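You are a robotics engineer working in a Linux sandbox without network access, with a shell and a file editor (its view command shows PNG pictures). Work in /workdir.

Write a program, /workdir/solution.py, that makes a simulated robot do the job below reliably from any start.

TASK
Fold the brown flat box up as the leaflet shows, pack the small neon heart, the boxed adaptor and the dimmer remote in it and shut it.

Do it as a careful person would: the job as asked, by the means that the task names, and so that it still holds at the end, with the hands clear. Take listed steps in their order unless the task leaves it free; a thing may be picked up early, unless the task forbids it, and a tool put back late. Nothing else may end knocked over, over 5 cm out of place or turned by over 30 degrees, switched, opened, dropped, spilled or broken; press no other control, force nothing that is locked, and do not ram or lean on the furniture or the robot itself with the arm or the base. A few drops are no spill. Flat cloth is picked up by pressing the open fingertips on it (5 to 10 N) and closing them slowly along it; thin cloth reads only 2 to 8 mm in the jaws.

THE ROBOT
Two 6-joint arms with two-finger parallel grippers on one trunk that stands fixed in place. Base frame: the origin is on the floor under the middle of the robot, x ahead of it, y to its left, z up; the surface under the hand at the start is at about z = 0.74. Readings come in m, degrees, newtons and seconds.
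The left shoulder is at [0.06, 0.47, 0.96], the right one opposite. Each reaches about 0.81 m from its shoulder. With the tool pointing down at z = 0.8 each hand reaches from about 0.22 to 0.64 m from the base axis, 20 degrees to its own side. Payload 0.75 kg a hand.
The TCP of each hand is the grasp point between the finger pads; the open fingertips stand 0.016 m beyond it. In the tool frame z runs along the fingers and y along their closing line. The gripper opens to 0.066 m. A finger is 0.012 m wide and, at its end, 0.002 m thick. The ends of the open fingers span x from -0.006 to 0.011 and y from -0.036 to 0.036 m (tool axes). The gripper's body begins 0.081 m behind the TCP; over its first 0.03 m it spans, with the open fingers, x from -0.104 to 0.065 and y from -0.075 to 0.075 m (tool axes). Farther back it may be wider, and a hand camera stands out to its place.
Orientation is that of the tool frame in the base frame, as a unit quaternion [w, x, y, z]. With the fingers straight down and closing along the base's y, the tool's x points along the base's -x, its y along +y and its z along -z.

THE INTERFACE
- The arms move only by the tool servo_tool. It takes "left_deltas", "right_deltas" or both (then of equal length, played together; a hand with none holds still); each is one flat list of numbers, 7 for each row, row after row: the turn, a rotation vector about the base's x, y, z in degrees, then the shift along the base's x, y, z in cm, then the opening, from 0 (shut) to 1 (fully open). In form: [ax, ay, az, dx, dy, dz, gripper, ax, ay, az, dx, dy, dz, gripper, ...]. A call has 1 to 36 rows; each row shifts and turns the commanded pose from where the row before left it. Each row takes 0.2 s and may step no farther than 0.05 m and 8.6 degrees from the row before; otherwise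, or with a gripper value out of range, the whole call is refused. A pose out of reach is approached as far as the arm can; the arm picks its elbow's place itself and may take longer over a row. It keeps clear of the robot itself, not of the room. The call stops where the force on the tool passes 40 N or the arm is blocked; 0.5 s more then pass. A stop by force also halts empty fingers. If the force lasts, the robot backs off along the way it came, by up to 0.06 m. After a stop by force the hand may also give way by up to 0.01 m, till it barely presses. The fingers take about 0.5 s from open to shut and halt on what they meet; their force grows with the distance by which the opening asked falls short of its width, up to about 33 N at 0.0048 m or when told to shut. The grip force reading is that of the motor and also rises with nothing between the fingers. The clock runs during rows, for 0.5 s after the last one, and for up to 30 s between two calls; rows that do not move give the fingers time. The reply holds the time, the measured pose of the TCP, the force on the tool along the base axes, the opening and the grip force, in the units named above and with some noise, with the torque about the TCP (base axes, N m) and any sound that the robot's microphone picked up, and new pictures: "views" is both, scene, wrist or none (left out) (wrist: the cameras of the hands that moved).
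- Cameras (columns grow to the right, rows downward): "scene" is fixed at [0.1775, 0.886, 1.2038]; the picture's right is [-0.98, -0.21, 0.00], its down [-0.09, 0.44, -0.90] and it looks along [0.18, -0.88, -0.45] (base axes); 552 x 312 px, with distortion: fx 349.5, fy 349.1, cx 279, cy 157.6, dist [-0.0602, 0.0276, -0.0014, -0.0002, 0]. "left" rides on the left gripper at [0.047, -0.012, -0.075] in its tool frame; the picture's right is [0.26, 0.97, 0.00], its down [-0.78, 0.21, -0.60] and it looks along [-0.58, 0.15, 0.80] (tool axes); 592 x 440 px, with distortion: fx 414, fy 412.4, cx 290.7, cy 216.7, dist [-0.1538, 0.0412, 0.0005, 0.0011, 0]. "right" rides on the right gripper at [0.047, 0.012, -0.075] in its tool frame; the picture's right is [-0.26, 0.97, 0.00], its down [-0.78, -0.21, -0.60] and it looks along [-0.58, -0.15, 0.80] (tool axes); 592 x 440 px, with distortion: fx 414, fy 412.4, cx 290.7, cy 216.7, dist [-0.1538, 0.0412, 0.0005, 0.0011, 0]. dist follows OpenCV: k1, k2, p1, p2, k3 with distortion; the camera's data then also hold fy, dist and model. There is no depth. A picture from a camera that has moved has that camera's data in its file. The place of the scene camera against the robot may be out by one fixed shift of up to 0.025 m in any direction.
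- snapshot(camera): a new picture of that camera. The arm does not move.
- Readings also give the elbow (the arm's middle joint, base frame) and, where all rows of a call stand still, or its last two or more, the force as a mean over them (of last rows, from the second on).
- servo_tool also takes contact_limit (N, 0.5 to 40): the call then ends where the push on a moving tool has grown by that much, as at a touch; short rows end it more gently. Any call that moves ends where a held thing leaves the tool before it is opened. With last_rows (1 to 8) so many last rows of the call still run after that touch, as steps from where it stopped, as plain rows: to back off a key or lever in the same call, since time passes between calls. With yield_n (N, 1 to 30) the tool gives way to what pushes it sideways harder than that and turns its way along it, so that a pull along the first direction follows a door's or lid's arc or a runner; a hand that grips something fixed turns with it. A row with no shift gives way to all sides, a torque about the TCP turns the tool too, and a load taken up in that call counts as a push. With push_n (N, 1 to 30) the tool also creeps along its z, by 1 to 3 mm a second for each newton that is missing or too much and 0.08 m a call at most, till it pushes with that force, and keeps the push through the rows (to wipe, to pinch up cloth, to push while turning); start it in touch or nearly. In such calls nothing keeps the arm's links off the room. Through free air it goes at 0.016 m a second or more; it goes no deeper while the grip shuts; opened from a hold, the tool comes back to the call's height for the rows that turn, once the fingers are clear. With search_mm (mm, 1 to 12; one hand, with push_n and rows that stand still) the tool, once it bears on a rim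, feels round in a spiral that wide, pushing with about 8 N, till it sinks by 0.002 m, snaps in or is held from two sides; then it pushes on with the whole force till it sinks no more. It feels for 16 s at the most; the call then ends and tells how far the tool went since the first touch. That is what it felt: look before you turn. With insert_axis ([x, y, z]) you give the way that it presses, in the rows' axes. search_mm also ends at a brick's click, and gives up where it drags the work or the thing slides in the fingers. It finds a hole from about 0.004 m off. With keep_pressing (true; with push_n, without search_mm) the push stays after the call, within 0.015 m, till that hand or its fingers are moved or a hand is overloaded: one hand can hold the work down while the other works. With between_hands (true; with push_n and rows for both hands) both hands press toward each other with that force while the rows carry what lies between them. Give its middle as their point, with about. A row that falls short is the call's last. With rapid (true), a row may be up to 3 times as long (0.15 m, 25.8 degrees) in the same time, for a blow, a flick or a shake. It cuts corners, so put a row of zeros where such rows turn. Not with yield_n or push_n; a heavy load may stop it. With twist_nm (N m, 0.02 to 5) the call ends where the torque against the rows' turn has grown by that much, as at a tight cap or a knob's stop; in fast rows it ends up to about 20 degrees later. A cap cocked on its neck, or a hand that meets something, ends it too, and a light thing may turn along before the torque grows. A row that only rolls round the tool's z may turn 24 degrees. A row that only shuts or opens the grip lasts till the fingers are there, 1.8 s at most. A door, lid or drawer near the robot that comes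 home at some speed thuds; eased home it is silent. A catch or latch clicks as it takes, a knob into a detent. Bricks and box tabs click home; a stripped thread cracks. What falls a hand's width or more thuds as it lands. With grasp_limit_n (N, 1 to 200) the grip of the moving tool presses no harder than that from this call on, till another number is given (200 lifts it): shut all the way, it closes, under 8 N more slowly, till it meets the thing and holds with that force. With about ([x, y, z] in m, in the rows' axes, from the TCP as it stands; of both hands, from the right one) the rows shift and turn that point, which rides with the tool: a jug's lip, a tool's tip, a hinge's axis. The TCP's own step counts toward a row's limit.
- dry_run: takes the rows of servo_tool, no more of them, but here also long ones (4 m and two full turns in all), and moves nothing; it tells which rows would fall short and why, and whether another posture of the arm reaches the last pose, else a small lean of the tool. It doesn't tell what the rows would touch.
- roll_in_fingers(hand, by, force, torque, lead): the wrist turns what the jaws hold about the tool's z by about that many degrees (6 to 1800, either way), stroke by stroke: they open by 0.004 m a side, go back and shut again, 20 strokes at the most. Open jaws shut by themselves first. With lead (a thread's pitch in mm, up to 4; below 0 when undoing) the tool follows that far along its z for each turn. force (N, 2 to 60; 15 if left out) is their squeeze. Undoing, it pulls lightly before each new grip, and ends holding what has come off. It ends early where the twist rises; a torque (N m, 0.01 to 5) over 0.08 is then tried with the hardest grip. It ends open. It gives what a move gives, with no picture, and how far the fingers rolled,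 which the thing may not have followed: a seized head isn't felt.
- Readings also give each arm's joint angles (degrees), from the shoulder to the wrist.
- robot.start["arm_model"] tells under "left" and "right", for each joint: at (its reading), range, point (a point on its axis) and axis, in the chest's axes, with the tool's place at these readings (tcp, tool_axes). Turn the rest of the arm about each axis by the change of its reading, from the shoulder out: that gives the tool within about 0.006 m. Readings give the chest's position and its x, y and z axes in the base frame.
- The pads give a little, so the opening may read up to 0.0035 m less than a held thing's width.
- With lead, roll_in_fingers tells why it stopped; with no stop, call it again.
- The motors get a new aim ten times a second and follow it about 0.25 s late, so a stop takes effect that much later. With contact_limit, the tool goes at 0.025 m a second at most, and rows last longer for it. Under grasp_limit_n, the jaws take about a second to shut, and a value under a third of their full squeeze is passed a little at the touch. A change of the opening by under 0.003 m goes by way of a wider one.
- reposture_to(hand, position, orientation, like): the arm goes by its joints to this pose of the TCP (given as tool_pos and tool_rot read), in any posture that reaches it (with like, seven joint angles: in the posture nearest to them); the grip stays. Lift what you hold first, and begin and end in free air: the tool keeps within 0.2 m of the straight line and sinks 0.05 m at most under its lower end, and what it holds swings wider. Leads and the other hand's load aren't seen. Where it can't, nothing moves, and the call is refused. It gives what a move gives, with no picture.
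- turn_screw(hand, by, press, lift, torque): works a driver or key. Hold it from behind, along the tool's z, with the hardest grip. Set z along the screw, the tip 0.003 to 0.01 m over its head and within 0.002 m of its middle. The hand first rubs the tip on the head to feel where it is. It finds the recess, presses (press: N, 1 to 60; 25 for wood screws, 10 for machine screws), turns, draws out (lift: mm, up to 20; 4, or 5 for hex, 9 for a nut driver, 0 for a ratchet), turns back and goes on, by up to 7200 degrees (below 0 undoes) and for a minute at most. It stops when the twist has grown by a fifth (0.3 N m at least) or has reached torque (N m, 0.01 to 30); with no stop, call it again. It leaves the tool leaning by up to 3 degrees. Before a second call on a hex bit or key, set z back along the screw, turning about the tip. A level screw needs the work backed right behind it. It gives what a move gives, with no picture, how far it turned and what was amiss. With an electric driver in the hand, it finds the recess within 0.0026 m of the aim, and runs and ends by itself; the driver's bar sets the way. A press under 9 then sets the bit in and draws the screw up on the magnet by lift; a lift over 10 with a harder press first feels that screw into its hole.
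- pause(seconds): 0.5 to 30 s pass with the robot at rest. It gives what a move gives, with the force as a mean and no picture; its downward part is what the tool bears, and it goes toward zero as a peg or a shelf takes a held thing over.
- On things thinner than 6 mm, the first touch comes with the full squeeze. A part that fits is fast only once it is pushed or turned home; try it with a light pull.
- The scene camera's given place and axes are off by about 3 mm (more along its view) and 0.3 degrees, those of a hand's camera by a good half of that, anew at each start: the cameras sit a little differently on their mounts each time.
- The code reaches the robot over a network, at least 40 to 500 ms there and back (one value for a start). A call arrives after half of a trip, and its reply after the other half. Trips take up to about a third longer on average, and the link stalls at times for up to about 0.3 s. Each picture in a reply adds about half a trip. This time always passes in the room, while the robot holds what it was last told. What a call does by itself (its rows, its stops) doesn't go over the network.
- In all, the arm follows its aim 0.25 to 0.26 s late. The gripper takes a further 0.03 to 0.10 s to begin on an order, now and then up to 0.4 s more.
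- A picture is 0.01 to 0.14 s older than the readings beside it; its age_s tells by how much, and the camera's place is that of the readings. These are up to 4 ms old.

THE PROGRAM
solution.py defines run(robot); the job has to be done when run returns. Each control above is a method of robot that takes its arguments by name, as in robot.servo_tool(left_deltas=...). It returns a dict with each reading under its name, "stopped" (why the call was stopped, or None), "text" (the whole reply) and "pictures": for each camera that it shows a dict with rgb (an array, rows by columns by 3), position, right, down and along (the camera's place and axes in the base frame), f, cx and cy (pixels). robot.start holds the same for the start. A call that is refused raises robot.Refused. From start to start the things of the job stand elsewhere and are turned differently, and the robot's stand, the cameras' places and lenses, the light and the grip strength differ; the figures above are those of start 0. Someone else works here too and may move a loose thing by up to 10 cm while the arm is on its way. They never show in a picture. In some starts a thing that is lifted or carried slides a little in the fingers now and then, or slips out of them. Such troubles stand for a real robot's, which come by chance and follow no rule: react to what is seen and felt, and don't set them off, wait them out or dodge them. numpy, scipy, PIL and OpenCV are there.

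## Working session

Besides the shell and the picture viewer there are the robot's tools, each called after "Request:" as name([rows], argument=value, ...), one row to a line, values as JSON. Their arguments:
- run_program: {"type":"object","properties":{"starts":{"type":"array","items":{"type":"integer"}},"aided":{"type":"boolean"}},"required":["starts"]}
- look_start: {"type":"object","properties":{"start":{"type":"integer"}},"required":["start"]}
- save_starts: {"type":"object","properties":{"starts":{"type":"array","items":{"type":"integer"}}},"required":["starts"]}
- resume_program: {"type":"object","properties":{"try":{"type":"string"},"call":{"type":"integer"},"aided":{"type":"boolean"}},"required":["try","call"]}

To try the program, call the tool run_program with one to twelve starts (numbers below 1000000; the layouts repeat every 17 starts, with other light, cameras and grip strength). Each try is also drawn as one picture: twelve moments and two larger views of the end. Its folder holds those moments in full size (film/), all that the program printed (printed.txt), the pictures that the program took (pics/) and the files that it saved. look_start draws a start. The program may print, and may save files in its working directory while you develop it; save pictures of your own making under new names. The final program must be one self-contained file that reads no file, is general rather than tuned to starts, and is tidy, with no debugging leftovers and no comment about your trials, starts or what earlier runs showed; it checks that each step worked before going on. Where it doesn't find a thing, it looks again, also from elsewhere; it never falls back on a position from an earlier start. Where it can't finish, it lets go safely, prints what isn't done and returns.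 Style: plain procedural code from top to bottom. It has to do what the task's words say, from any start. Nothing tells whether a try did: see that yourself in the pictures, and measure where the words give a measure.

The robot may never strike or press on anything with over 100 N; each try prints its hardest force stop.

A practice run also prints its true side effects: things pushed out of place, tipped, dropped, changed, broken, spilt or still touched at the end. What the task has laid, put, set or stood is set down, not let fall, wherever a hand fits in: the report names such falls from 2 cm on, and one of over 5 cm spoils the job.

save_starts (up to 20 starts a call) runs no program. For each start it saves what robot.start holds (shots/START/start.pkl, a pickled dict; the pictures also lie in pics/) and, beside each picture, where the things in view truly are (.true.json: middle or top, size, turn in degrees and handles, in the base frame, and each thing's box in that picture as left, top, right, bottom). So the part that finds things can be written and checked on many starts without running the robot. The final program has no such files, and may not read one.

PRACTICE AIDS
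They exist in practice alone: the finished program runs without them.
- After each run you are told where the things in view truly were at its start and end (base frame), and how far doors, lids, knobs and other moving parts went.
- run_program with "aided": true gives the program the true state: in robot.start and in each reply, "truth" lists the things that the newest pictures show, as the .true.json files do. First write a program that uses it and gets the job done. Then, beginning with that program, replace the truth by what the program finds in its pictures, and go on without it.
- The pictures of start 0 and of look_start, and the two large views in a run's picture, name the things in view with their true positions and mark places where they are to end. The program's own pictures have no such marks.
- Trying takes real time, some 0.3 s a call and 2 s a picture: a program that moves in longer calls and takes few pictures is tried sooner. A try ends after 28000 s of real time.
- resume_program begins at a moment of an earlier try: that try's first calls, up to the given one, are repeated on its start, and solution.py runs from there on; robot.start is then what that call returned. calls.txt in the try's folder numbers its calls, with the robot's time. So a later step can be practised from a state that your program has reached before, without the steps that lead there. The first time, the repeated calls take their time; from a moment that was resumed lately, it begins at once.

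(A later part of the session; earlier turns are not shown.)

```bash
cd /workdir; cat src/50_fold.py src/70_shut.py; cat dev/k2.py
```

```text
# ---------------------------------------------------------------- folding
# Card springs back to about 0.6 of the angle at which it was held, so each crease is bent well past its goal.

ACROSS, LENGTHWISE = (1, 0, 0), (0, 1, 0)
SIDES = ('side+', 'side-')
LEFT_CALIBRATION = [
    (0, 40, 200, DOWN, (1, 0, 0)), (90, 20, 110, DOWN, (1, 0, 0)), (-20, 120, 130, (0, -0.5, -1), (1, 0, 0)),
    (60, 90, 130, DOWN, (0, 1, 0)), (-40, 60, 150, (0.4, 0, -1), (0, 1, 0)), (0, 160, 180, DOWN, (-1, 0, 0)),
    (60, -60, 120, (0.2, -0.2, -1), (-1, 0.5, 0)), (-60, 40, 110, DOWN, (1, 0, 0))]
RIGHT_CALIBRATION = [
    (-20, -200, 190, (0, 0.25, -1), (-1, 0, 0)), (-60, -210, 110, (0, 0.1, -1), (-1, 0.3, 0)),
    (-60, -170, 130, (0, 0.3, -1), (0, 1, 0)), (0, -150, 170, (0, 0.8, -1), (1, 0, 0)),
    (40, -220, 110, (0, 0.2, -1), (-1, -0.4, 0))]
FRONT_VIEWS = [(-70, -110, 160, (0, 0.5, -1), LENGTHWISE), (-50, -170, 140, (0, 0.2, -1), (-1, 0, 0)),
               (-30, -120, 170, (0.4, 0.3, -1), (1, 1, 0))]
TRAY_VIEWS = [(-40, -105, 140, DOWN, (-1, 0, 0)), (-80, -60, 160, (0, 1, -1), (1, 1, 0))] + FRONT_VIEWS
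BACK_VIEWS = [(-40, 160, 140), (-70, 60, 180, (-0.3, 0, -1), LENGTHWISE), (0, 100, 220)]
LID_VIEWS = [(-50, 250, 260, DOWN, (1, 1, 0)), (-70, 280, 260, (0, -0.8, -1), LENGTHWISE), (-50, 180, 270),
             (30, 190, 280, (0.4, 0, -1), (0, -1, 0))]


def side_views(s):
    return [(12 + s * 90, 40, 140), (12 + s * 40, 60, 220), (s * 60, -40, 200, DOWN, (-1, 0, 0))]


def straddle(s):
    """Lift a low side a little: one fingertip presses on the floor, the other takes the side's edge,
    and the hand tips over the first."""
    name, hand = sided('side', s), 'left'
    theta, v = angle(name), 0 if s > 0 else -20
    flat, force = theta < 5, DOWN * (18 if s > 0 else 13)
    gap, level = min(66, 18 + 53.2 * cos(theta)), -2.8 if flat else -2
    # Tipping straight away from the shoulder would line the wrist up with the forearm, so the hand leans aside.
    shoulder = in_box(W[hand]['points'][0])
    bearing = np.degrees(np.arctan2(shoulder[1], s * (s * 100 - shoulder[0])))
    lean = np.copysign(max(0, 24 - abs(bearing)) / 1.45, bearing + 8)

    def inner_tip(place, tilt, jaws, ask=None, **options):
        axes = tool_axes(along(s * sin(tilt), 0, -cos(tilt)), along(*ACROSS))
        axes = turn(axes[:, 1], lean * np.clip(tilt / 30, 0, 1)) @ axes
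        return stop(place, axes, ask, **{'speed': 30, 'press': force, 'side': -s * jaws / 2, **options})

    def over(w, **options):
        return inner_tip(at(s * 88, v, w), level, gap, gap, press=None, **options)

    go(hand, over(80, speed=150, swing=True))
    settle(hand, over(max(18, 8 + 53.2 * sin(theta)), speed=150))
    work(hand, over(12, speed=60), over(1.5, speed=20))
    stay(hand)
    place = tip_pose(hand, -s * gap / 2)[0]
    work(hand, inner_tip(place, level, gap))
    if in_box(tip_pose(hand, -s * gap / 2)[0])[2] > 7:
        raise Trouble('a finger has landed on the side')
    touched(hand, -s * gap / 2, UP, at(0, 0, CARD - 0.3), 0.5)
    aim = level
    for _ in range(3 if flat else 0):
        tilt = np.degrees(np.arcsin(tip_pose(hand)[1][:, 2] @ along(s, 0, 0)))
        debug_note('tilt', tilt)
        if abs(tilt - level) < 0.2:
            break
        aim += level - tilt
        work(hand, inner_tip(place, aim, gap))
    work(hand, *[inner_tip(place, aim, gap - 5, gap - 14)] * 2, grasp_limit_n=9 if flat else 5)
    debug_note('caught', width(hand), in_box(tip_pose(hand, -s * width(hand) / 2)[0]), in_box(tip_pose(hand, s * width(hand) / 2)[0]))
    still = 0
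    for tilt in [11, 23, 35] + [46] * 10:
        jaws = width(hand)
        work(hand, inner_tip(place, tilt, jaws, max(0, jaws - 12)), grasp_limit_n=16 if tilt > 40 and theta > 20 else 10)
        debug_note('|', tilt, width(hand), W['reading'][hand + '_finger_force'])
        still = still + 1 if tilt > 40 and abs(jaws - width(hand)) < 1.5 else 0
        if still > 3 or (theta < 20 and W['reading'][hand + '_finger_force'] < 1):
            break
    jaws = width(hand)
    stay(hand)
    place, wide = tip_pose(hand, -s * jaws / 2)[0], min(66, jaws + 25)
    go(hand, inner_tip(place, tilt, jaws, press=DOWN * 4), inner_tip(place, tilt, jaws + 5, jaws + 5, press=DOWN * 4),
       inner_tip(place, max(0, tilt - 30) if jaws > 20 else 0, wide, wide, speed=60, press=DOWN * 2),
       inner_tip(place + UP * 0.09, 0, wide, 66, speed=150, press=None), grasp_limit_n=200)


def pinch(hand, *stops, thickest=6):
    """Shut the jaws on card and make sure that it is between them."""
    work(hand, *stops, grasp_limit_n=200)
    holds_card(hand, thickest)


def holds_card(hand, thickest=6):
    debug_note('jaws', width(hand))
    if not 0.7 < width(hand) < thickest:
        raise Trouble(f'the {hand} hand does not hold the card')


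def overbend(s):
    """Pinch a half-raised side, lean it far in and hold it there."""
    theta = angle(sided('side', s))

    def wall(degrees, above=0, **options):
        tilt = max(degrees - 90, -12)
        return box_stop(s * (96.5 + 35 * cos(degrees)), 0, 1.5 + 35 * sin(degrees) + above,
                        (s * sin(tilt), 0, -cos(tilt)), **options)

    go('left', wall(theta, 70, gap=50, swing=True))
    settle('left', wall(theta, 35), 2)
    enter('left', wall(theta, speed=60))
    pinch('left', wall(max(theta, 78), gap=0, speed=25))
    work('left', *[wall(a, speed=60) for a in np.linspace(max(theta, 78), 144, 8)[1:]])
    wait(7)
    go('left', *[wall(a, speed=60) for a in np.linspace(144, 85, 6)[1:]], wall(85, gap=30), wall(85, 70, gap=66))
    for kind in ('front ear', 'back ear'):
        expect(sided(kind, s), -2, 3)


def fold_side(s):
    name = sided('side', s)
    for _ in range(10):
        look('left', side_views(s), name)
        theta = angle(name)
        if theta > 81:
            return
        expect(name, theta, 30)
        if theta > 55:
            overbend(s)
            expect(name, 85, 10)
        else:
            straddle(s)
            expect(name, theta + 25, 18)
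    raise Trouble('a side does not stay up')


def pinch_side(s, v):
    """Take hold of a raised side with the left hand."""
    def wall(w, out=0, **options):
        return box_stop(s * (96.5 + out), v, w, DOWN, (s, 0, 0), **options)

    out = 35 * cos(angle(sided('side', s)))
    go('left', wall(120, out, gap=40, swing=True), wall(70, out))
    enter('left', wall(22, out, speed=60))
    pinch('left', wall(22, gap=0, speed=15))


def carry(goal):
    """Slide the box by the side that the left hand holds, till it stands square at the goal."""
    stay('left')
    (place, axes), (origin, box_axes) = tip_pose('left'), box_frame()
    work('left', stop(np.r_[goal, origin[2]] + (place - origin) @ box_axes, box_axes.T @ axes, speed=60))
    W['x'][POSE] = *goal, 0
    doubt(POSE, [0.005, 0.005, 0.03])


def release_side():
    stay('left')
    place, axes = tip_pose('left')
    go('left', stop(place + UP * 0.002, axes, 30), stop(place + UP * 0.11, axes))


def move_box(s, goal):
    for _ in range(3):
        if np.linalg.norm(W['x'][:2] - goal) < 0.009 and abs(W['x'][2]) < 0.07:
            return
        pinch_side(s, 0)
        carry(goal)
        release_side()
        shaken(sided('side', s), by=2)
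        look('left', side_views(s))
    raise Trouble('the box does not follow the hand')


def hold_down(u, v):
    """Keep the box from turning, with the right hand's fingertips on a panel that lies flat."""
    press_on('right', at(u, v, CARD), tool_axes(along(0, 0.56, -1), along(*ACROSS)), 12, 20)


def fold_ear(s, end):
    """Fold in the ear of the side s at the front (end -1) or back (end 1)."""
    name = sided('front ear' if end < 0 else 'back ear', s)

    def ear(degrees, w, out=0, **options):
        closing = s * end * cos(degrees), sin(degrees), 0
        return box_stop(s * (96.5 + out - 44 * sin(degrees)), end * (78.3 + 44 * cos(degrees)), w, DOWN, closing, **options)

    look('left', BACK_VIEWS if end > 0 else side_views(s))
    begin = max(0, angle(name))
    out = 40 * cos(angle(sided('side', s)))
    go('left', ear(begin, 150, out, gap=44, swing=True))
    hold_down(*((-s * 50, -12) if end > 0 else (-s * 70, -178)))
    settle('left', ear(begin, 68, out), 3)
    enter('left', ear(begin, 22, out, speed=60))
    pinch('left', ear(begin, 22, gap=0, speed=15))
    expect(name, 50, 35)
    work('left', *[ear(a, 22, speed=80) for a in np.linspace(begin, 148, 14)[1:]])
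    wait(6)
    holds_card('left')
    work('left', *[ear(a, 22, speed=80) for a in np.linspace(148, 86, 6)[1:]], ear(86, 24, gap=25))
    go('left', ear(86, 70), ear(86, 130, gap=66))
    lift_off('right')
    expect(name, 86, 2)
    shaken(sided('side', s), by=2)


def finger(which, u, v, w, tilt, gap, push=(0, 0), **options):
    """A waypoint for one fingertip (-1 the nearer to the front, 1 the farther) of a hand that closes lengthwise
    and points towards the back. push is a force and its angle below the level."""
    press = push[0] * along(0, cos(push[1]), -sin(push[1]))
    return box_stop(u, v, w, (0, sin(tilt), -cos(tilt)), LENGTHWISE, gap=gap, side=which * gap / 2, press=press, **options)


def raise_front():
    """Get a finger under the front wall, stand it up and break the crease along its top."""
    def shovel(v, w, **options):
        return finger(-1, -35, v, w, 45, 66, **options)

    look('left', side_views(-1))
    pinch_side(-1, 40)
    held = tip_pose('left')
    go('right', shovel(-250, 110, swing=True), shovel(-225, 55))
    if angle('front') < 25:
        work('left', stop(held[0] + UP * 0.038, held[1], speed=50))
        holds_card('left')
        go('right', shovel(-180, 12, speed=60), shovel(-160, 12, speed=60))
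        work('left', stop(held[0] + UP * 0.001, held[1], speed=50))
    expect('front', 45, 20)
    expect('top', 35, 20)
    work('right', shovel(-148, 32, speed=40), shovel(-134, 53, speed=40), shovel(-107, 69, speed=40),
         shovel(-80, 74, speed=40, push=(3, 0)))
    work('right', shovel(-66, 70, speed=20, push=(10, 30)), shovel(-59, 59, speed=20, push=(10, 70)),
         shovel(-58, 47, speed=20, push=(10, 100)))
    wait(4)
    debug_tell('front held')
    go('right', shovel(-66, 72, speed=60), shovel(-95, 85, speed=80), shovel(-190, 85), shovel(-240, 110))
    release_side()
    shaken(*SIDES, by=3)
    look('right', FRONT_VIEWS, 'front', 'top')
    if angle('front') < 35 or angle('top') < 35:
        raise Trouble('the front wall does not stay bent')


def roll_front():
    """Roll the inner wall over the ears and down, and squeeze it against the front wall."""
    def over(v, w, tilt, gap=50, **options):
        return finger(1, -5, v, w, tilt, gap, **options)

    look('left', side_views(-1))
    pinch_side(-1, 45)
    look('right', FRONT_VIEWS)
    go('right', over(-200, 130, 15, swing=True), over(-150, 84, 15))
    for name in ('front', 'top', 'inner'):
        expect(name, 65, 25)
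    work('right', over(-112, 84, 15, speed=50), over(-58, 80, 10, speed=50, push=(2, 40)),
         over(-44, 68, 6, speed=40, push=(3, 70)), over(-39, 52, 4, speed=40, push=(4, 90)))
    debug_tell('b')
    work('right', over(-43, 38, 3, 48, speed=20, push=(5, 120)), over(-56, 25, 2, 32, speed=20, push=(4, 130)))
    debug_tell('d')
    work('right', over(-67, 22, 2, 18, speed=20, push=(2, 90)), over(-78, 22, 2, 0, speed=20, push=(2, 90)))
    debug_tell('f')
    holds_card('right', 16)
    wait(2)
    go('right', over(-66, 24, 2, 24, speed=20), over(-66, 70, 2, 24), over(-66, 130, 2, 66))
    release_side()
    debug_tell('rolled')


def front_grip(pitch, w, **options):
    """A waypoint for jaws on the doubled front wall, with the box tipped forward by some degrees."""
    return box_stop(-10, -81.7 + 3.5 * cos(pitch) - w * sin(pitch), w * cos(pitch) + 3.5 * sin(pitch),
                    (0, sin(pitch), -cos(pitch)), LENGTHWISE, **options)


def seat_tabs():
    """Squeeze the foot of the front wall so that its tabs stand in the slots, then press them home."""
    go('right', front_grip(2, 130, gap=32, swing=True))
    settle('right', front_grip(2, 70), 2)
    enter('right', front_grip(2, 14, speed=60))
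    pinch('right', front_grip(2, 14, gap=0, speed=15), front_grip(2, 14), front_grip(2, 14), thickest=13)
    wait(2)
    go('right', front_grip(2, 14, gap=30), front_grip(2, 14), front_grip(2, 110, gap=66))
    for name in ('front', 'top', 'inner'):
        expect(name, 88, 2)
    look('right', TRAY_VIEWS)
    axes = tool_axes(DOWN, along(*ACROSS))
    place = press_on('right', at(0, -74, 58), axes, 15, 66)
    debug_tell('ridge')
    work('right', stop(place, axes, press=DOWN * 25))
    wait(1)
    debug_tell('ridge2')
    lift_off('right')


def lock_front():
    clicks = W['clicks']
    look('right', FRONT_VIEWS, 'front')
    if angle('front') < 80:
        roll_front()
        for name in ('front', 'top', 'inner'):
            expect(name, 80, 12)
        look('right', TRAY_VIEWS, 'front')
    if angle('front') < 75:
        raise Trouble('the inner wall has sprung out again')
    seat_tabs()
    for name in ('front', 'top', 'inner'):
        expect(name, 88, 10 if name == 'front' else 2)
    look('right', TRAY_VIEWS, 'front')
    if angle('front') < 84 or W['clicks'] == clicks:
        raise Trouble('the tabs have not clicked home')
    for name in ('front', 'top', 'inner', 'front ear+', 'front ear-', *SIDES):
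        expect(name, 90, 1)


def raise_back():
    """Tip the box by its front wall, get a finger under the lid's end and swing it up."""
    def under(v, w, slope=45, gap=66, **options):
        return box_stop(0, v, w, (0, -cos(slope), -sin(slope)), (0, sin(slope), -cos(slope)), gap=gap, side=gap / 2, **options)

    def arc(degrees, radius=196, **options):
        return under(81.7 + radius * cos(degrees), radius * sin(degrees), max(45, degrees - 20), 66 if degrees < 60 else 40, **options)

    go('left', under(385, 150, swing=True))
    look('right', TRAY_VIEWS)
    if angle('back') < 12:
        go('right', front_grip(3, 130, gap=30, swing=True))
        settle('right', front_grip(3, 70), 2)
        enter('right', front_grip(2, 28, speed=60))
        pinch('right', front_grip(2, 28, gap=0, speed=15), thickest=13)
        work('right', front_grip(15, 28, speed=20))
        holds_card('right', 13)
    go('left', under(365, 55), under(322, 12, speed=60), under(300, 12, speed=60))
    if angle('back') < 12:
        work('right', front_grip(1, 28, speed=25))
        go('right', front_grip(1, 28, gap=30), front_grip(1, 110))
    hold_down(-10, 10)
    expect('back', 35, 18)
    expect('lid', 10, 12)
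    work('left', *[arc(a, 215 - 0.4 * min(a, 50), speed=90) for a in range(12, 103, 10)])
    wait(6)
    debug_tell('back held')
    go('left', *[arc(a, speed=120) for a in (85, 70, 55, 48)], arc(48, 290))
    look('left', LID_VIEWS, 'back', 'lid')
    if angle('back') + angle('lid') < 32:
        raise Trouble('the back wall does not stay up')


def either_way(hand, path):
    """The way round (1 or -1) in which a hand can follow a path with its jaws."""
    for flip in (-1, 1):
        try:
            plan(hand, path(flip))
            return flip
        except Trouble:
            pass
    raise Trouble(f'the {hand} hand cannot reach round the lid')


def bend_wing(s):
    """Take a flat wing from the lid's end and turn it in."""
    name = sided('wing', s)
    begin = angle(name)

    def wing(degrees, flip, away=0, **options):
        frames = folded({name: degrees})
        axes = frames[name][0]
        pointing = -cos(12) * axes[:, 1] - s * sin(12) * axes[:, 0]
        return stop(on(frames, name, s * 122, 245, 1.5) - away * MM * pointing, tool_axes(pointing, flip * axes[:, 2]), **options)

    flip = either_way('left', lambda way: [wing(begin, way, 100, swing=True)] + [wing(a, way) for a in np.linspace(begin, 137, 10)])
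    go('left', wing(begin, flip, 100, gap=60, swing=True), wing(begin, flip, 50))
    enter('left', wing(begin, flip, speed=60))
    pinch('left', wing(begin, flip, gap=0, speed=15))
    expect(name, 60, 25)
    work('left', *[wing(a, flip, speed=80) for a in np.linspace(begin, 132, 14)[1:]])
    wait(4)
    go('left', *[wing(a, flip, speed=80) for a in np.linspace(132, 74, 6)[1:]], wing(74, flip, gap=20),
       wing(74, flip, 70), wing(74, flip, 100, gap=66))


def squeeze_wing(s):
    """Close the jaws over the crease of a standing wing, so that it lies almost back on the lid."""
    name = sided('wing', s)
    begin = angle(name)

    def crease(degrees, flip, slack, away=0, **options):
        frames = folded({name: degrees})
        lid, wing = on(frames, 'lid', s * 66, 250, 0), on(frames, name, s * 118, 250, 0)
        pointing = -frames['lid'][0][:, 1]
        return stop((lid + wing) / 2 - away * MM * pointing, tool_axes(pointing, flip * (lid - wing)),
                    np.linalg.norm(lid - wing) / MM + slack, **options)

    flip = either_way('left', lambda way: [crease(begin, way, 30, 110, swing=True)] + [crease(a, way, 6) for a in np.linspace(begin, 160, 10)])
    go('left', crease(begin, flip, 30, 110, swing=True), crease(begin, flip, 30, 90))
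    enter('left', crease(begin, flip, 30, speed=60))
    expect(name, 86, 15)
    work('left', *[crease(a, flip, 4.5, speed=30) for a in np.linspace(begin, 160, 9)])
    wait(6)
    debug_tell('squeezed %.1f' % width('left'))
    go('left', *[crease(a, flip, 12, speed=60) for a in np.linspace(160, 90, 5)[1:]], crease(90, flip, 30), crease(90, flip, 30, 110))


def hold_floor():
    """Have the right hand keep the box still while the lid is worked on."""
    if not W['right']['press'].any():
        look('right', TRAY_VIEWS)
        hold_down(-10, 10)


def fold_wing(s):
    name = sided('wing', s)
    hold_floor()
    for _ in range(6):
        shaken('back', 'lid')
        look('left', LID_VIEWS, 'back', 'lid', name)
        if angle(name) > 83:
            return
        if angle(name) < 55:
            bend_wing(s)
        else:
            squeeze_wing(s)
    raise Trouble('a wing does not stay up')


def fold_flap():
    """Bend the flap only so far that it will press against the front wall from inside and keep the lid shut."""
    def edge(back, degrees, depth=20, **options):
        frames = folded({'back': back, 'flap': degrees})
        axes = frames['flap'][0]
        return stop(on(frames, 'flap', 0, 333 - depth, 1.5), tool_axes(-axes[:, 1], -axes[:, 2]), **options)

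    hold_floor()
    for _ in range(3):
        shaken('back', 'lid')
        look('left', LID_VIEWS, 'back', 'lid', 'flap')
        back, begin = angle('back'), angle('flap')
        if begin > 40:
            lift_off('right')
            return
        go('left', edge(back, begin, -80, gap=60, swing=True), edge(back, begin, -20))
        enter('left', edge(back, begin, speed=60))
        pinch('left', edge(back, begin, gap=0, speed=15))
        expect('flap', 45, 20)
        work('left', *[edge(back + (30 - back) * t, begin + (90 - begin) * t, speed=80) for t in np.linspace(0, 1, 12)[1:]])
        wait(4)
        go('left', *[edge(30 + 15 * t, 90 - 38 * t, speed=80) for t in np.linspace(0, 1, 6)[1:]],
           edge(45, 52, gap=30), edge(45, 52, -60))
    raise Trouble('the flap does not stay bent')


# ---------------------------------------------------------------- shutting

SHUT_VIEWS = [(-60, -140, 190, (0, 0.3, -1), (-1, 1, 0)), (-20, -130, 220, (0.4, 0, -1), (-1, 0, 0)),
              (-50, -170, 210, (0.4, 0.6, -1), (-1, 1, 0))]
LOW_VIEWS = [(-40, -130, 110, (0, 1, -1), (-1, 1, 0)), (-60, -120, 150, (0, 0.3, -1), (-1, 1, 0))] + SHUT_VIEWS


def behind(v, w=50, tilt=43, **options):
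    """A waypoint for the left hand's lower fingertip behind the back wall; the upper one then leans on the lid."""
    return box_stop(0, v, w, (0, -sin(tilt), -cos(tilt)), (0, cos(tilt), -sin(tilt)), gap=66, side=33, **options)


def stand_back_wall():
    """With the right hand against the front wall, push the back wall upright and keep it so."""
    def block(v, w, **options):
        return box_stop(0, v, w, (0, 1, -1), gap=66, **options)

    shaken('back', 'lid')
    look('left', LID_VIEWS, 'back', 'lid')
    go('left', behind(310, 130, 58, swing=True), behind(290, 60, 58))
    look('right', TRAY_VIEWS)
    go('right', block(-125, 95, swing=True), block(-95, 42, speed=60))
    work('right', block(-86, 42, speed=20))
    work('left', behind(200, 44, 58, speed=80), behind(130, speed=60), behind(83, speed=30, press=along(0, -1, 0) * 3))
    wait(5)
    debug_tell('behind')
    go('right', block(-115, 60, speed=60), block(-170, 170))
    expect('back', 89, 3)
    expect('lid', 50, 15)
    shaken('flap')


def on_lid(lid, tilt, **options):
    """A waypoint for the right hand's farther fingertip on the lid, near its flap."""
    place = on(folded({'back': 90, 'lid': lid}), 'lid', 0, 258, 0)
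    return stop(place, tool_axes(along(0, sin(tilt), -cos(tilt)), along(*LENGTHWISE)), 32, side=16, **options)


def tuck_flap():
    """Bend the flap in with one finger while the other brings the lid down, till the flap is behind the front wall."""
    def on_flap(lid, flap, tilt, gap, away=0, beyond=0, **options):
        place = on(folded({'back': 90, 'lid': lid, 'flap': flap}), 'flap', 0, 315.5, -away) + beyond * MM * along(0, 1, 0)
        return stop(place, tool_axes(along(0, sin(tilt), -cos(tilt)), along(*LENGTHWISE)), gap, side=-gap / 2, **options)

    lid, flap = angle('lid'), angle('flap')
    go('right', on_flap(lid, flap, 30, 50, 40, swing=True))
    settle('right', on_flap(lid, flap, 30, 50, 15), 2)
    work('right', on_flap(lid + 1, flap, 30, 50, speed=30),
         *[on_flap(lid + (60 - lid) * t, flap + (112 - flap) * t, 30 + 12 * t, 50 - 18 * t, beyond=11 * t, speed=30)
           for t in np.linspace(0, 1, 6)[1:]])
    debug_tell('bent')
    work('right', on_flap(68, 112, 43, 32, beyond=11, speed=40), on_flap(83, 110, 44, 32, beyond=11, speed=40))
    debug_tell('in')
    work('right', on_lid(85, 25, speed=30), on_lid(85, 8, speed=30))
    debug_tell('let')


def press_lid(seconds):
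    work('right', on_lid(92, 8, speed=25), on_lid(92, 8, speed=25, press=DOWN * 8))
    wait(seconds)
    lift_off('right')


def look_at_lid():
    expect('lid', 72, 14)
    expect('flap', 70, 22)
    look('right', LOW_VIEWS)
    return angle('lid')


def shut_box():
    stand_back_wall()
    for _ in range(4):
        look('right', SHUT_VIEWS, 'lid', 'flap')
        tuck_flap()
        press_lid(0.5)
        if look_at_lid() > 76:
            break
    else:
        raise Trouble('the flap does not go in')
    go('right', on_lid(60, 8, swing=True))
    press_lid(4)
    go('left', behind(110, 60), behind(150, 140))
    wait(3)
    shaken('back')
    if look_at_lid() < 84:
        raise Trouble('the lid does not stay shut')
def run(robot):
    begin(robot)
    stage = W.get('stage', 0)
    def at_stage(n, tag):
        if stage < n:
            W['stage'] = n - 1; checkpoint('%d' % (n - 1)); log('>>', tag); return True
    try:
        if at_stage(1, 'find'):
            find_blank(); drag_blank()
            calibrate('left', LEFT_CALIBRATION)
        if at_stage(2, 'sides'):
            attempt(fold_side, 1)
            attempt(move_box, 1, (0.395, 0.23))
            attempt(fold_side, -1)
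            attempt(move_box, -1, (0.36, 0.23))
            park('left')
            calibrate('right', RIGHT_CALIBRATION)
            for x, y in ((0.4, -0.1), (0.42, -0.26)):
                go('right', stop([x, y, 0.97], tool_axes([0, 0.1, -1], [-1, 0, 0]), 66, swing=True)); take_picture('right')
            for name in ('small neon heart', 'boxed adaptor', 'dimmer remote'):
                if name in DBG['truth']:
                    c = np.array(DBG['truth'][name]['centre']); d = unit(c - [0.06, -0.47, c[2]])
                    try: go('right', stop(c + UP * 0.08 - d * 0.07, tool_axes(DOWN + d * 0.1, np.cross(UP, d)), 66, swing=True)); take_picture('right')
                    except Trouble: pass
            park('right')
        if at_stage(3, 'ears'):
            attempt(fold_ear, 1, -1); attempt(fold_ear, -1, -1)
        if at_stage(4, 'front'):
            attempt(raise_front)
            attempt(move_box, -1, (0.35, 0.09))
        if at_stage(5, 'lock'):
            attempt(lock_front)
        if at_stage(6, 'back ears'):
            attempt(fold_ear, 1, 1); attempt(fold_ear, -1, 1)
        if at_stage(7, 'back'):
            attempt(raise_back)
        if at_stage(8, 'wings'):
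            attempt(fold_wing, 1); attempt(fold_wing, -1); attempt(fold_flap)
        if at_stage(9, 'pack'):
            pass
        if at_stage(10, 'shut'):
            attempt(shut_box)
        at_stage(11, 'end'); tell('end')
    except Trouble as t: print('gave up', t)
```

```bash
cd /workdir; cat dev/debug.py dev/build.py; cat dev/vt.py dev/pv.py
```

```text
import pickle, base64, zlib, time
np.set_printoptions(precision=1, suppress=True, linewidth=200)
DBG = {'calls': 0, 'truth': {}, 'truth_now': {}, 'loud': False, 'notes': [], 'fits': []}
SHORT = {'left side': 'side-', 'right side': 'side+', 'front wall': 'front', 'back wall': 'back', 'wall top': 'top', 'inner wall': 'inner',
         'left front ear': 'front ear-', 'right front ear': 'front ear+', 'left back ear': 'back ear-', 'right back ear': 'back ear+',
         'lid': 'lid', 'lid flap': 'flap', 'left lid wing': 'wing-', 'right lid wing': 'wing+'}


def wrap(robot):
    def proxy(name):
        def call(**k):
            if name != 'dry_run':
                DBG['calls'] += 1
            r = getattr(robot, name)(**k)
            if 'truth' in r:
                DBG['truth_now'] = things(r)
                DBG['truth'].update(things(r))
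            return r
        return staticmethod(call)
    if 'truth' in robot.start:
        DBG['truth'].update(things(robot.start))
    return type('R', (), dict({n: proxy(n) for n in ('servo_tool', 'snapshot', 'pause', 'dry_run', 'reposture_to')}, start=robot.start, Refused=robot.Refused))


def things(r):
    t = r['truth']
    t = t['things'] if isinstance(t, dict) else t
    return {SHORT.get(a['name'].replace('brown flat box ', ''), a['name']): a for a in t}


def log(*a):
    with open('log.txt', 'a') as f:
        print(*a, file=f)


def debug_note(*a):
    DBG['notes'] += ['%.1f' % v if isinstance(v, float) else str(v) for v in a]


def flush():
    if DBG['notes']: log('   ', *DBG['notes'])
    DBG['notes'] = []


def debug_call(h):
    r = W['reading']
    p, A = tip_pose(h)
    g, B, _ = forward(h, W[h]['goal'] + W['x'][ZEROS[h]])
    R = box_frame()[1].T
    s = '#%d t%.0f %s %s e%s F%s w%.1f N%.0f' % (DBG['calls'], r['clock'], h[0], in_box(p), R @ (p - g - B @ TIP) * 1000, (R @ r[h + '_force']).round(0), width(h), r[h + '_finger_force'])
    extra = ' '.join(l for l in r['text'].split('\n') if not l.startswith(('left_', 'right_', 'clock', 'chest', 'left joints', 'right joints')))
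    s += ' ' + re.sub(r'stops so far: \d+, the hardest at \d+ N', '', extra)
    with open('moves.txt', 'a') as f:
        print(s, file=f)
    if DBG['loud'] or r['stopped'] or 'heard' in r['text'] or 'out of reach' in r['text']:
        flush(); log(s[:260])


def state():
    return {k: v if k != 'reading' else {a: b for a, b in v.items() if a != 'pictures'} for k, v in W.items() if k != 'robot'}


def debug_picture(picture):
    with open('pic_%03d.pkl' % DBG['calls'], 'wb') as f:
        pickle.dump(dict(picture=picture, W=state(), truth=DBG['truth_now']), f)


def short(k):
    return k.replace('ont ear', 'e').replace('ack ear', 'e')


def tell(tag='', cam='scene'):
    if not DBG['truth']: return
    W['robot'].snapshot(camera=cam); flush()
    t = DBG['truth_now']; b = t.get('brown flat box')
    log('T%d' % DBG['calls'], tag, b and (*b['centre'], b['yaw'], b['tilt']), ' '.join('%s=%.0f' % (short(k), v['now']) for k, v in sorted(t.items()) if abs(v.get('now', 0)) > 2))


def debug_look(names):
    flush(); t = DBG['truth_now']; b = t.get('brown flat box'); x = W['x']
    s = 'L%d t%.0f (%.3f %.3f %.0f)' % (DBG['calls'], W['reading']['clock'], x[0], x[1], np.degrees(x[2]))
    if b: s += ' e(%.0f %.0f %.0f)' % ((x[0] - b['centre'][0]) * 1000, (x[1] - b['centre'][1]) * 1000, np.degrees(x[2]) - b['yaw'])
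    for k in CREASES:
        if k in names or k in t and abs(t[k]['now'] - angle(k)) > 5:
            s += ' %s=%.0f' % (short(k), angle(k)) + ('/%.0f' % t[k]['now'] if k in t else '')
    log(s, *DBG['fits']); DBG['fits'] = []


def checkpoint(tag):
    flush(); log('== %s %d t%.0f' % (tag, DBG['calls'], W['reading']['clock']))
    with open('ck_%s.pkl' % tag, 'wb') as f:
        pickle.dump((state(), DBG['calls']), f)


def restore(robot):
    old, DBG['calls'] = pickle.loads(zlib.decompress(base64.b64decode(RESUME)))
    W.update(old); W['robot'] = wrap(robot); DBG['truth'] = {'x': 0} if 'truth' in robot.start else {}


def debug_fit(picture, n, share, x):
    DBG['fits'].append('%s%d:%.2f' % (picture['hand'][0], n, share))


_print = print
def print(*a, file=None, **k):
    if file is None: flush(); log('!!%d' % DBG['calls'], *a, *DBG['fits']); DBG['fits'] = []
    _print(*a, file=file, **k)


def begin(robot):
    if RESUME: return restore(robot)
    W.update(robot=wrap(robot), reading=robot.start, clicks=0)
    set_up_estimate(); set_up_arms(robot.start)


debug_tell = tell
"""build.py main.py [checkpoint.pkl | pic_NNN.pkl]: dev build of solution.py"""
import sys, glob, base64, zlib, pickle
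t = ''.join(open(f).read() for f in sorted(glob.glob('src/[1-8]*.py'))) + open('dev/debug.py').read()
if len(sys.argv) > 2:
    c = pickle.load(open(sys.argv[2], 'rb'))
    s, n = (c['W'], int(sys.argv[2].split('_')[-1][:-4])) if isinstance(c, dict) else c
    t += 'RESUME = %r\n' % base64.b64encode(zlib.compress(pickle.dumps((s, n)))).decode(); print('resume at call', n)
else: t += 'RESUME = None\n'
t += open(sys.argv[1]).read()
open('solution.py', 'w').write(t); compile(t, 's', 'exec')
"""offline vision helpers"""
import pickle,glob,sys,time,warnings
warnings.simplefilter('ignore')
exec(''.join(open(f).read() for f in sorted(glob.glob('/workdir/src/[1-4]*.py'))))
np.set_printoptions(precision=1,suppress=True,linewidth=200)
LAST={}
def debug_fit(picture,n,share,x): LAST.update(n=n,share=share,x=x)
OLD=['front','top','inner','back','lid','flap','side+','front ear+','back ear+','wing+','side-','front ear-','back ear-','wing-']
def load(f):
    d=pickle.load(open(f,'rb')); W.clear(); W.update(d['W'])
    if len(W['x'])!=SIZE:
        x=np.zeros(SIZE);P=np.eye(SIZE)*1e-8;x[:28]=W['x'][:28];P[:28,:28]=W['P'][:28,:28]
        for i,n in enumerate(OLD): x[ANGLE[n]]=W['x'][28+i]
        W['x'],W['P']=x,P
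        st=pickle.load(open('/workdir/shots/4/start.pkl','rb'))
        for h in HANDS: W[h]['white']=table_colour(st['pictures'][h])
    t=d['truth'] or {}; xt=W['x'].copy(); b=t.get('brown flat box')
    if b: xt[:3]=b['centre'][0],b['centre'][1],np.radians(b['yaw'])
    for k,v in t.items():
        if k in ANGLE: xt[ANGLE[k]]=np.radians(v['now'])
    return develop(d['picture']),xt,t
def draw(picture,x,text=''):
    im=picture['rgb'].copy(); im[picture['card']==0]//=2
    place,view,_=camera_pose(picture,x); pts,_,_=silhouette(x,place); px,seen=project(picture,place,view,pts)
    for p in px[seen]: cv2.circle(im,tuple((p*8).astype(int)),10,(0,0,255),-1,cv2.LINE_AA,3)
    cv2.putText(im,text,(4,430),0,0.8,(255,255,0),2); return im
def montage(ims,cols,sc):
    ims=[cv2.resize(i,None,fx=sc,fy=sc,interpolation=cv2.INTER_AREA) for i in ims]
    while len(ims)%cols: ims.append(ims[0]*0)
    cv2.imwrite('/workdir/tmp/a.png',np.vstack([np.hstack(ims[i:i+cols]) for i in range(0,len(ims),cols)])[...,::-1])
"""pv.py run cols scale [crop x0,y0,x1,y1] [calls...]: montage of the program's pictures"""
import sys,glob,pickle,cv2,numpy as np
run,cols,sc=glob.glob('runs/%s*'%sys.argv[1])[0],int(sys.argv[2]),float(sys.argv[3]);a=sys.argv[4:]
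crop=[int(v) for v in a.pop(0).split(',')] if a and ',' in a[0] else [0,0,592,440]
ims=[]
for f in sorted(glob.glob(run+'/pic_*.pkl')):
    n=int(f[-7:-4])
    if a and str(n) not in a: continue
    im=pickle.load(open(f,'rb'))['picture']['rgb'][crop[1]:crop[3],crop[0]:crop[2]]
    im=cv2.resize((255*(im/255)**0.8).astype('u1'),None,fx=sc,fy=sc,interpolation=cv2.INTER_CUBIC if sc>1 else cv2.INTER_AREA);cv2.putText(im,str(n),(4,16),0,0.55,(255,255,0),2);ims.append(im)
H=max(i.shape[0] for i in ims);Wd=max(i.shape[1] for i in ims);ims=[np.pad(i,((0,H-i.shape[0]),(0,Wd-i.shape[1]),(0,0))) for i in ims]
while len(ims)%cols:ims.append(ims[0]*0)
cv2.imwrite('tmp/a.png',np.vstack([np.hstack(ims[i:i+cols]) for i in range(0,len(ims),cols)])[...,::-1])
```

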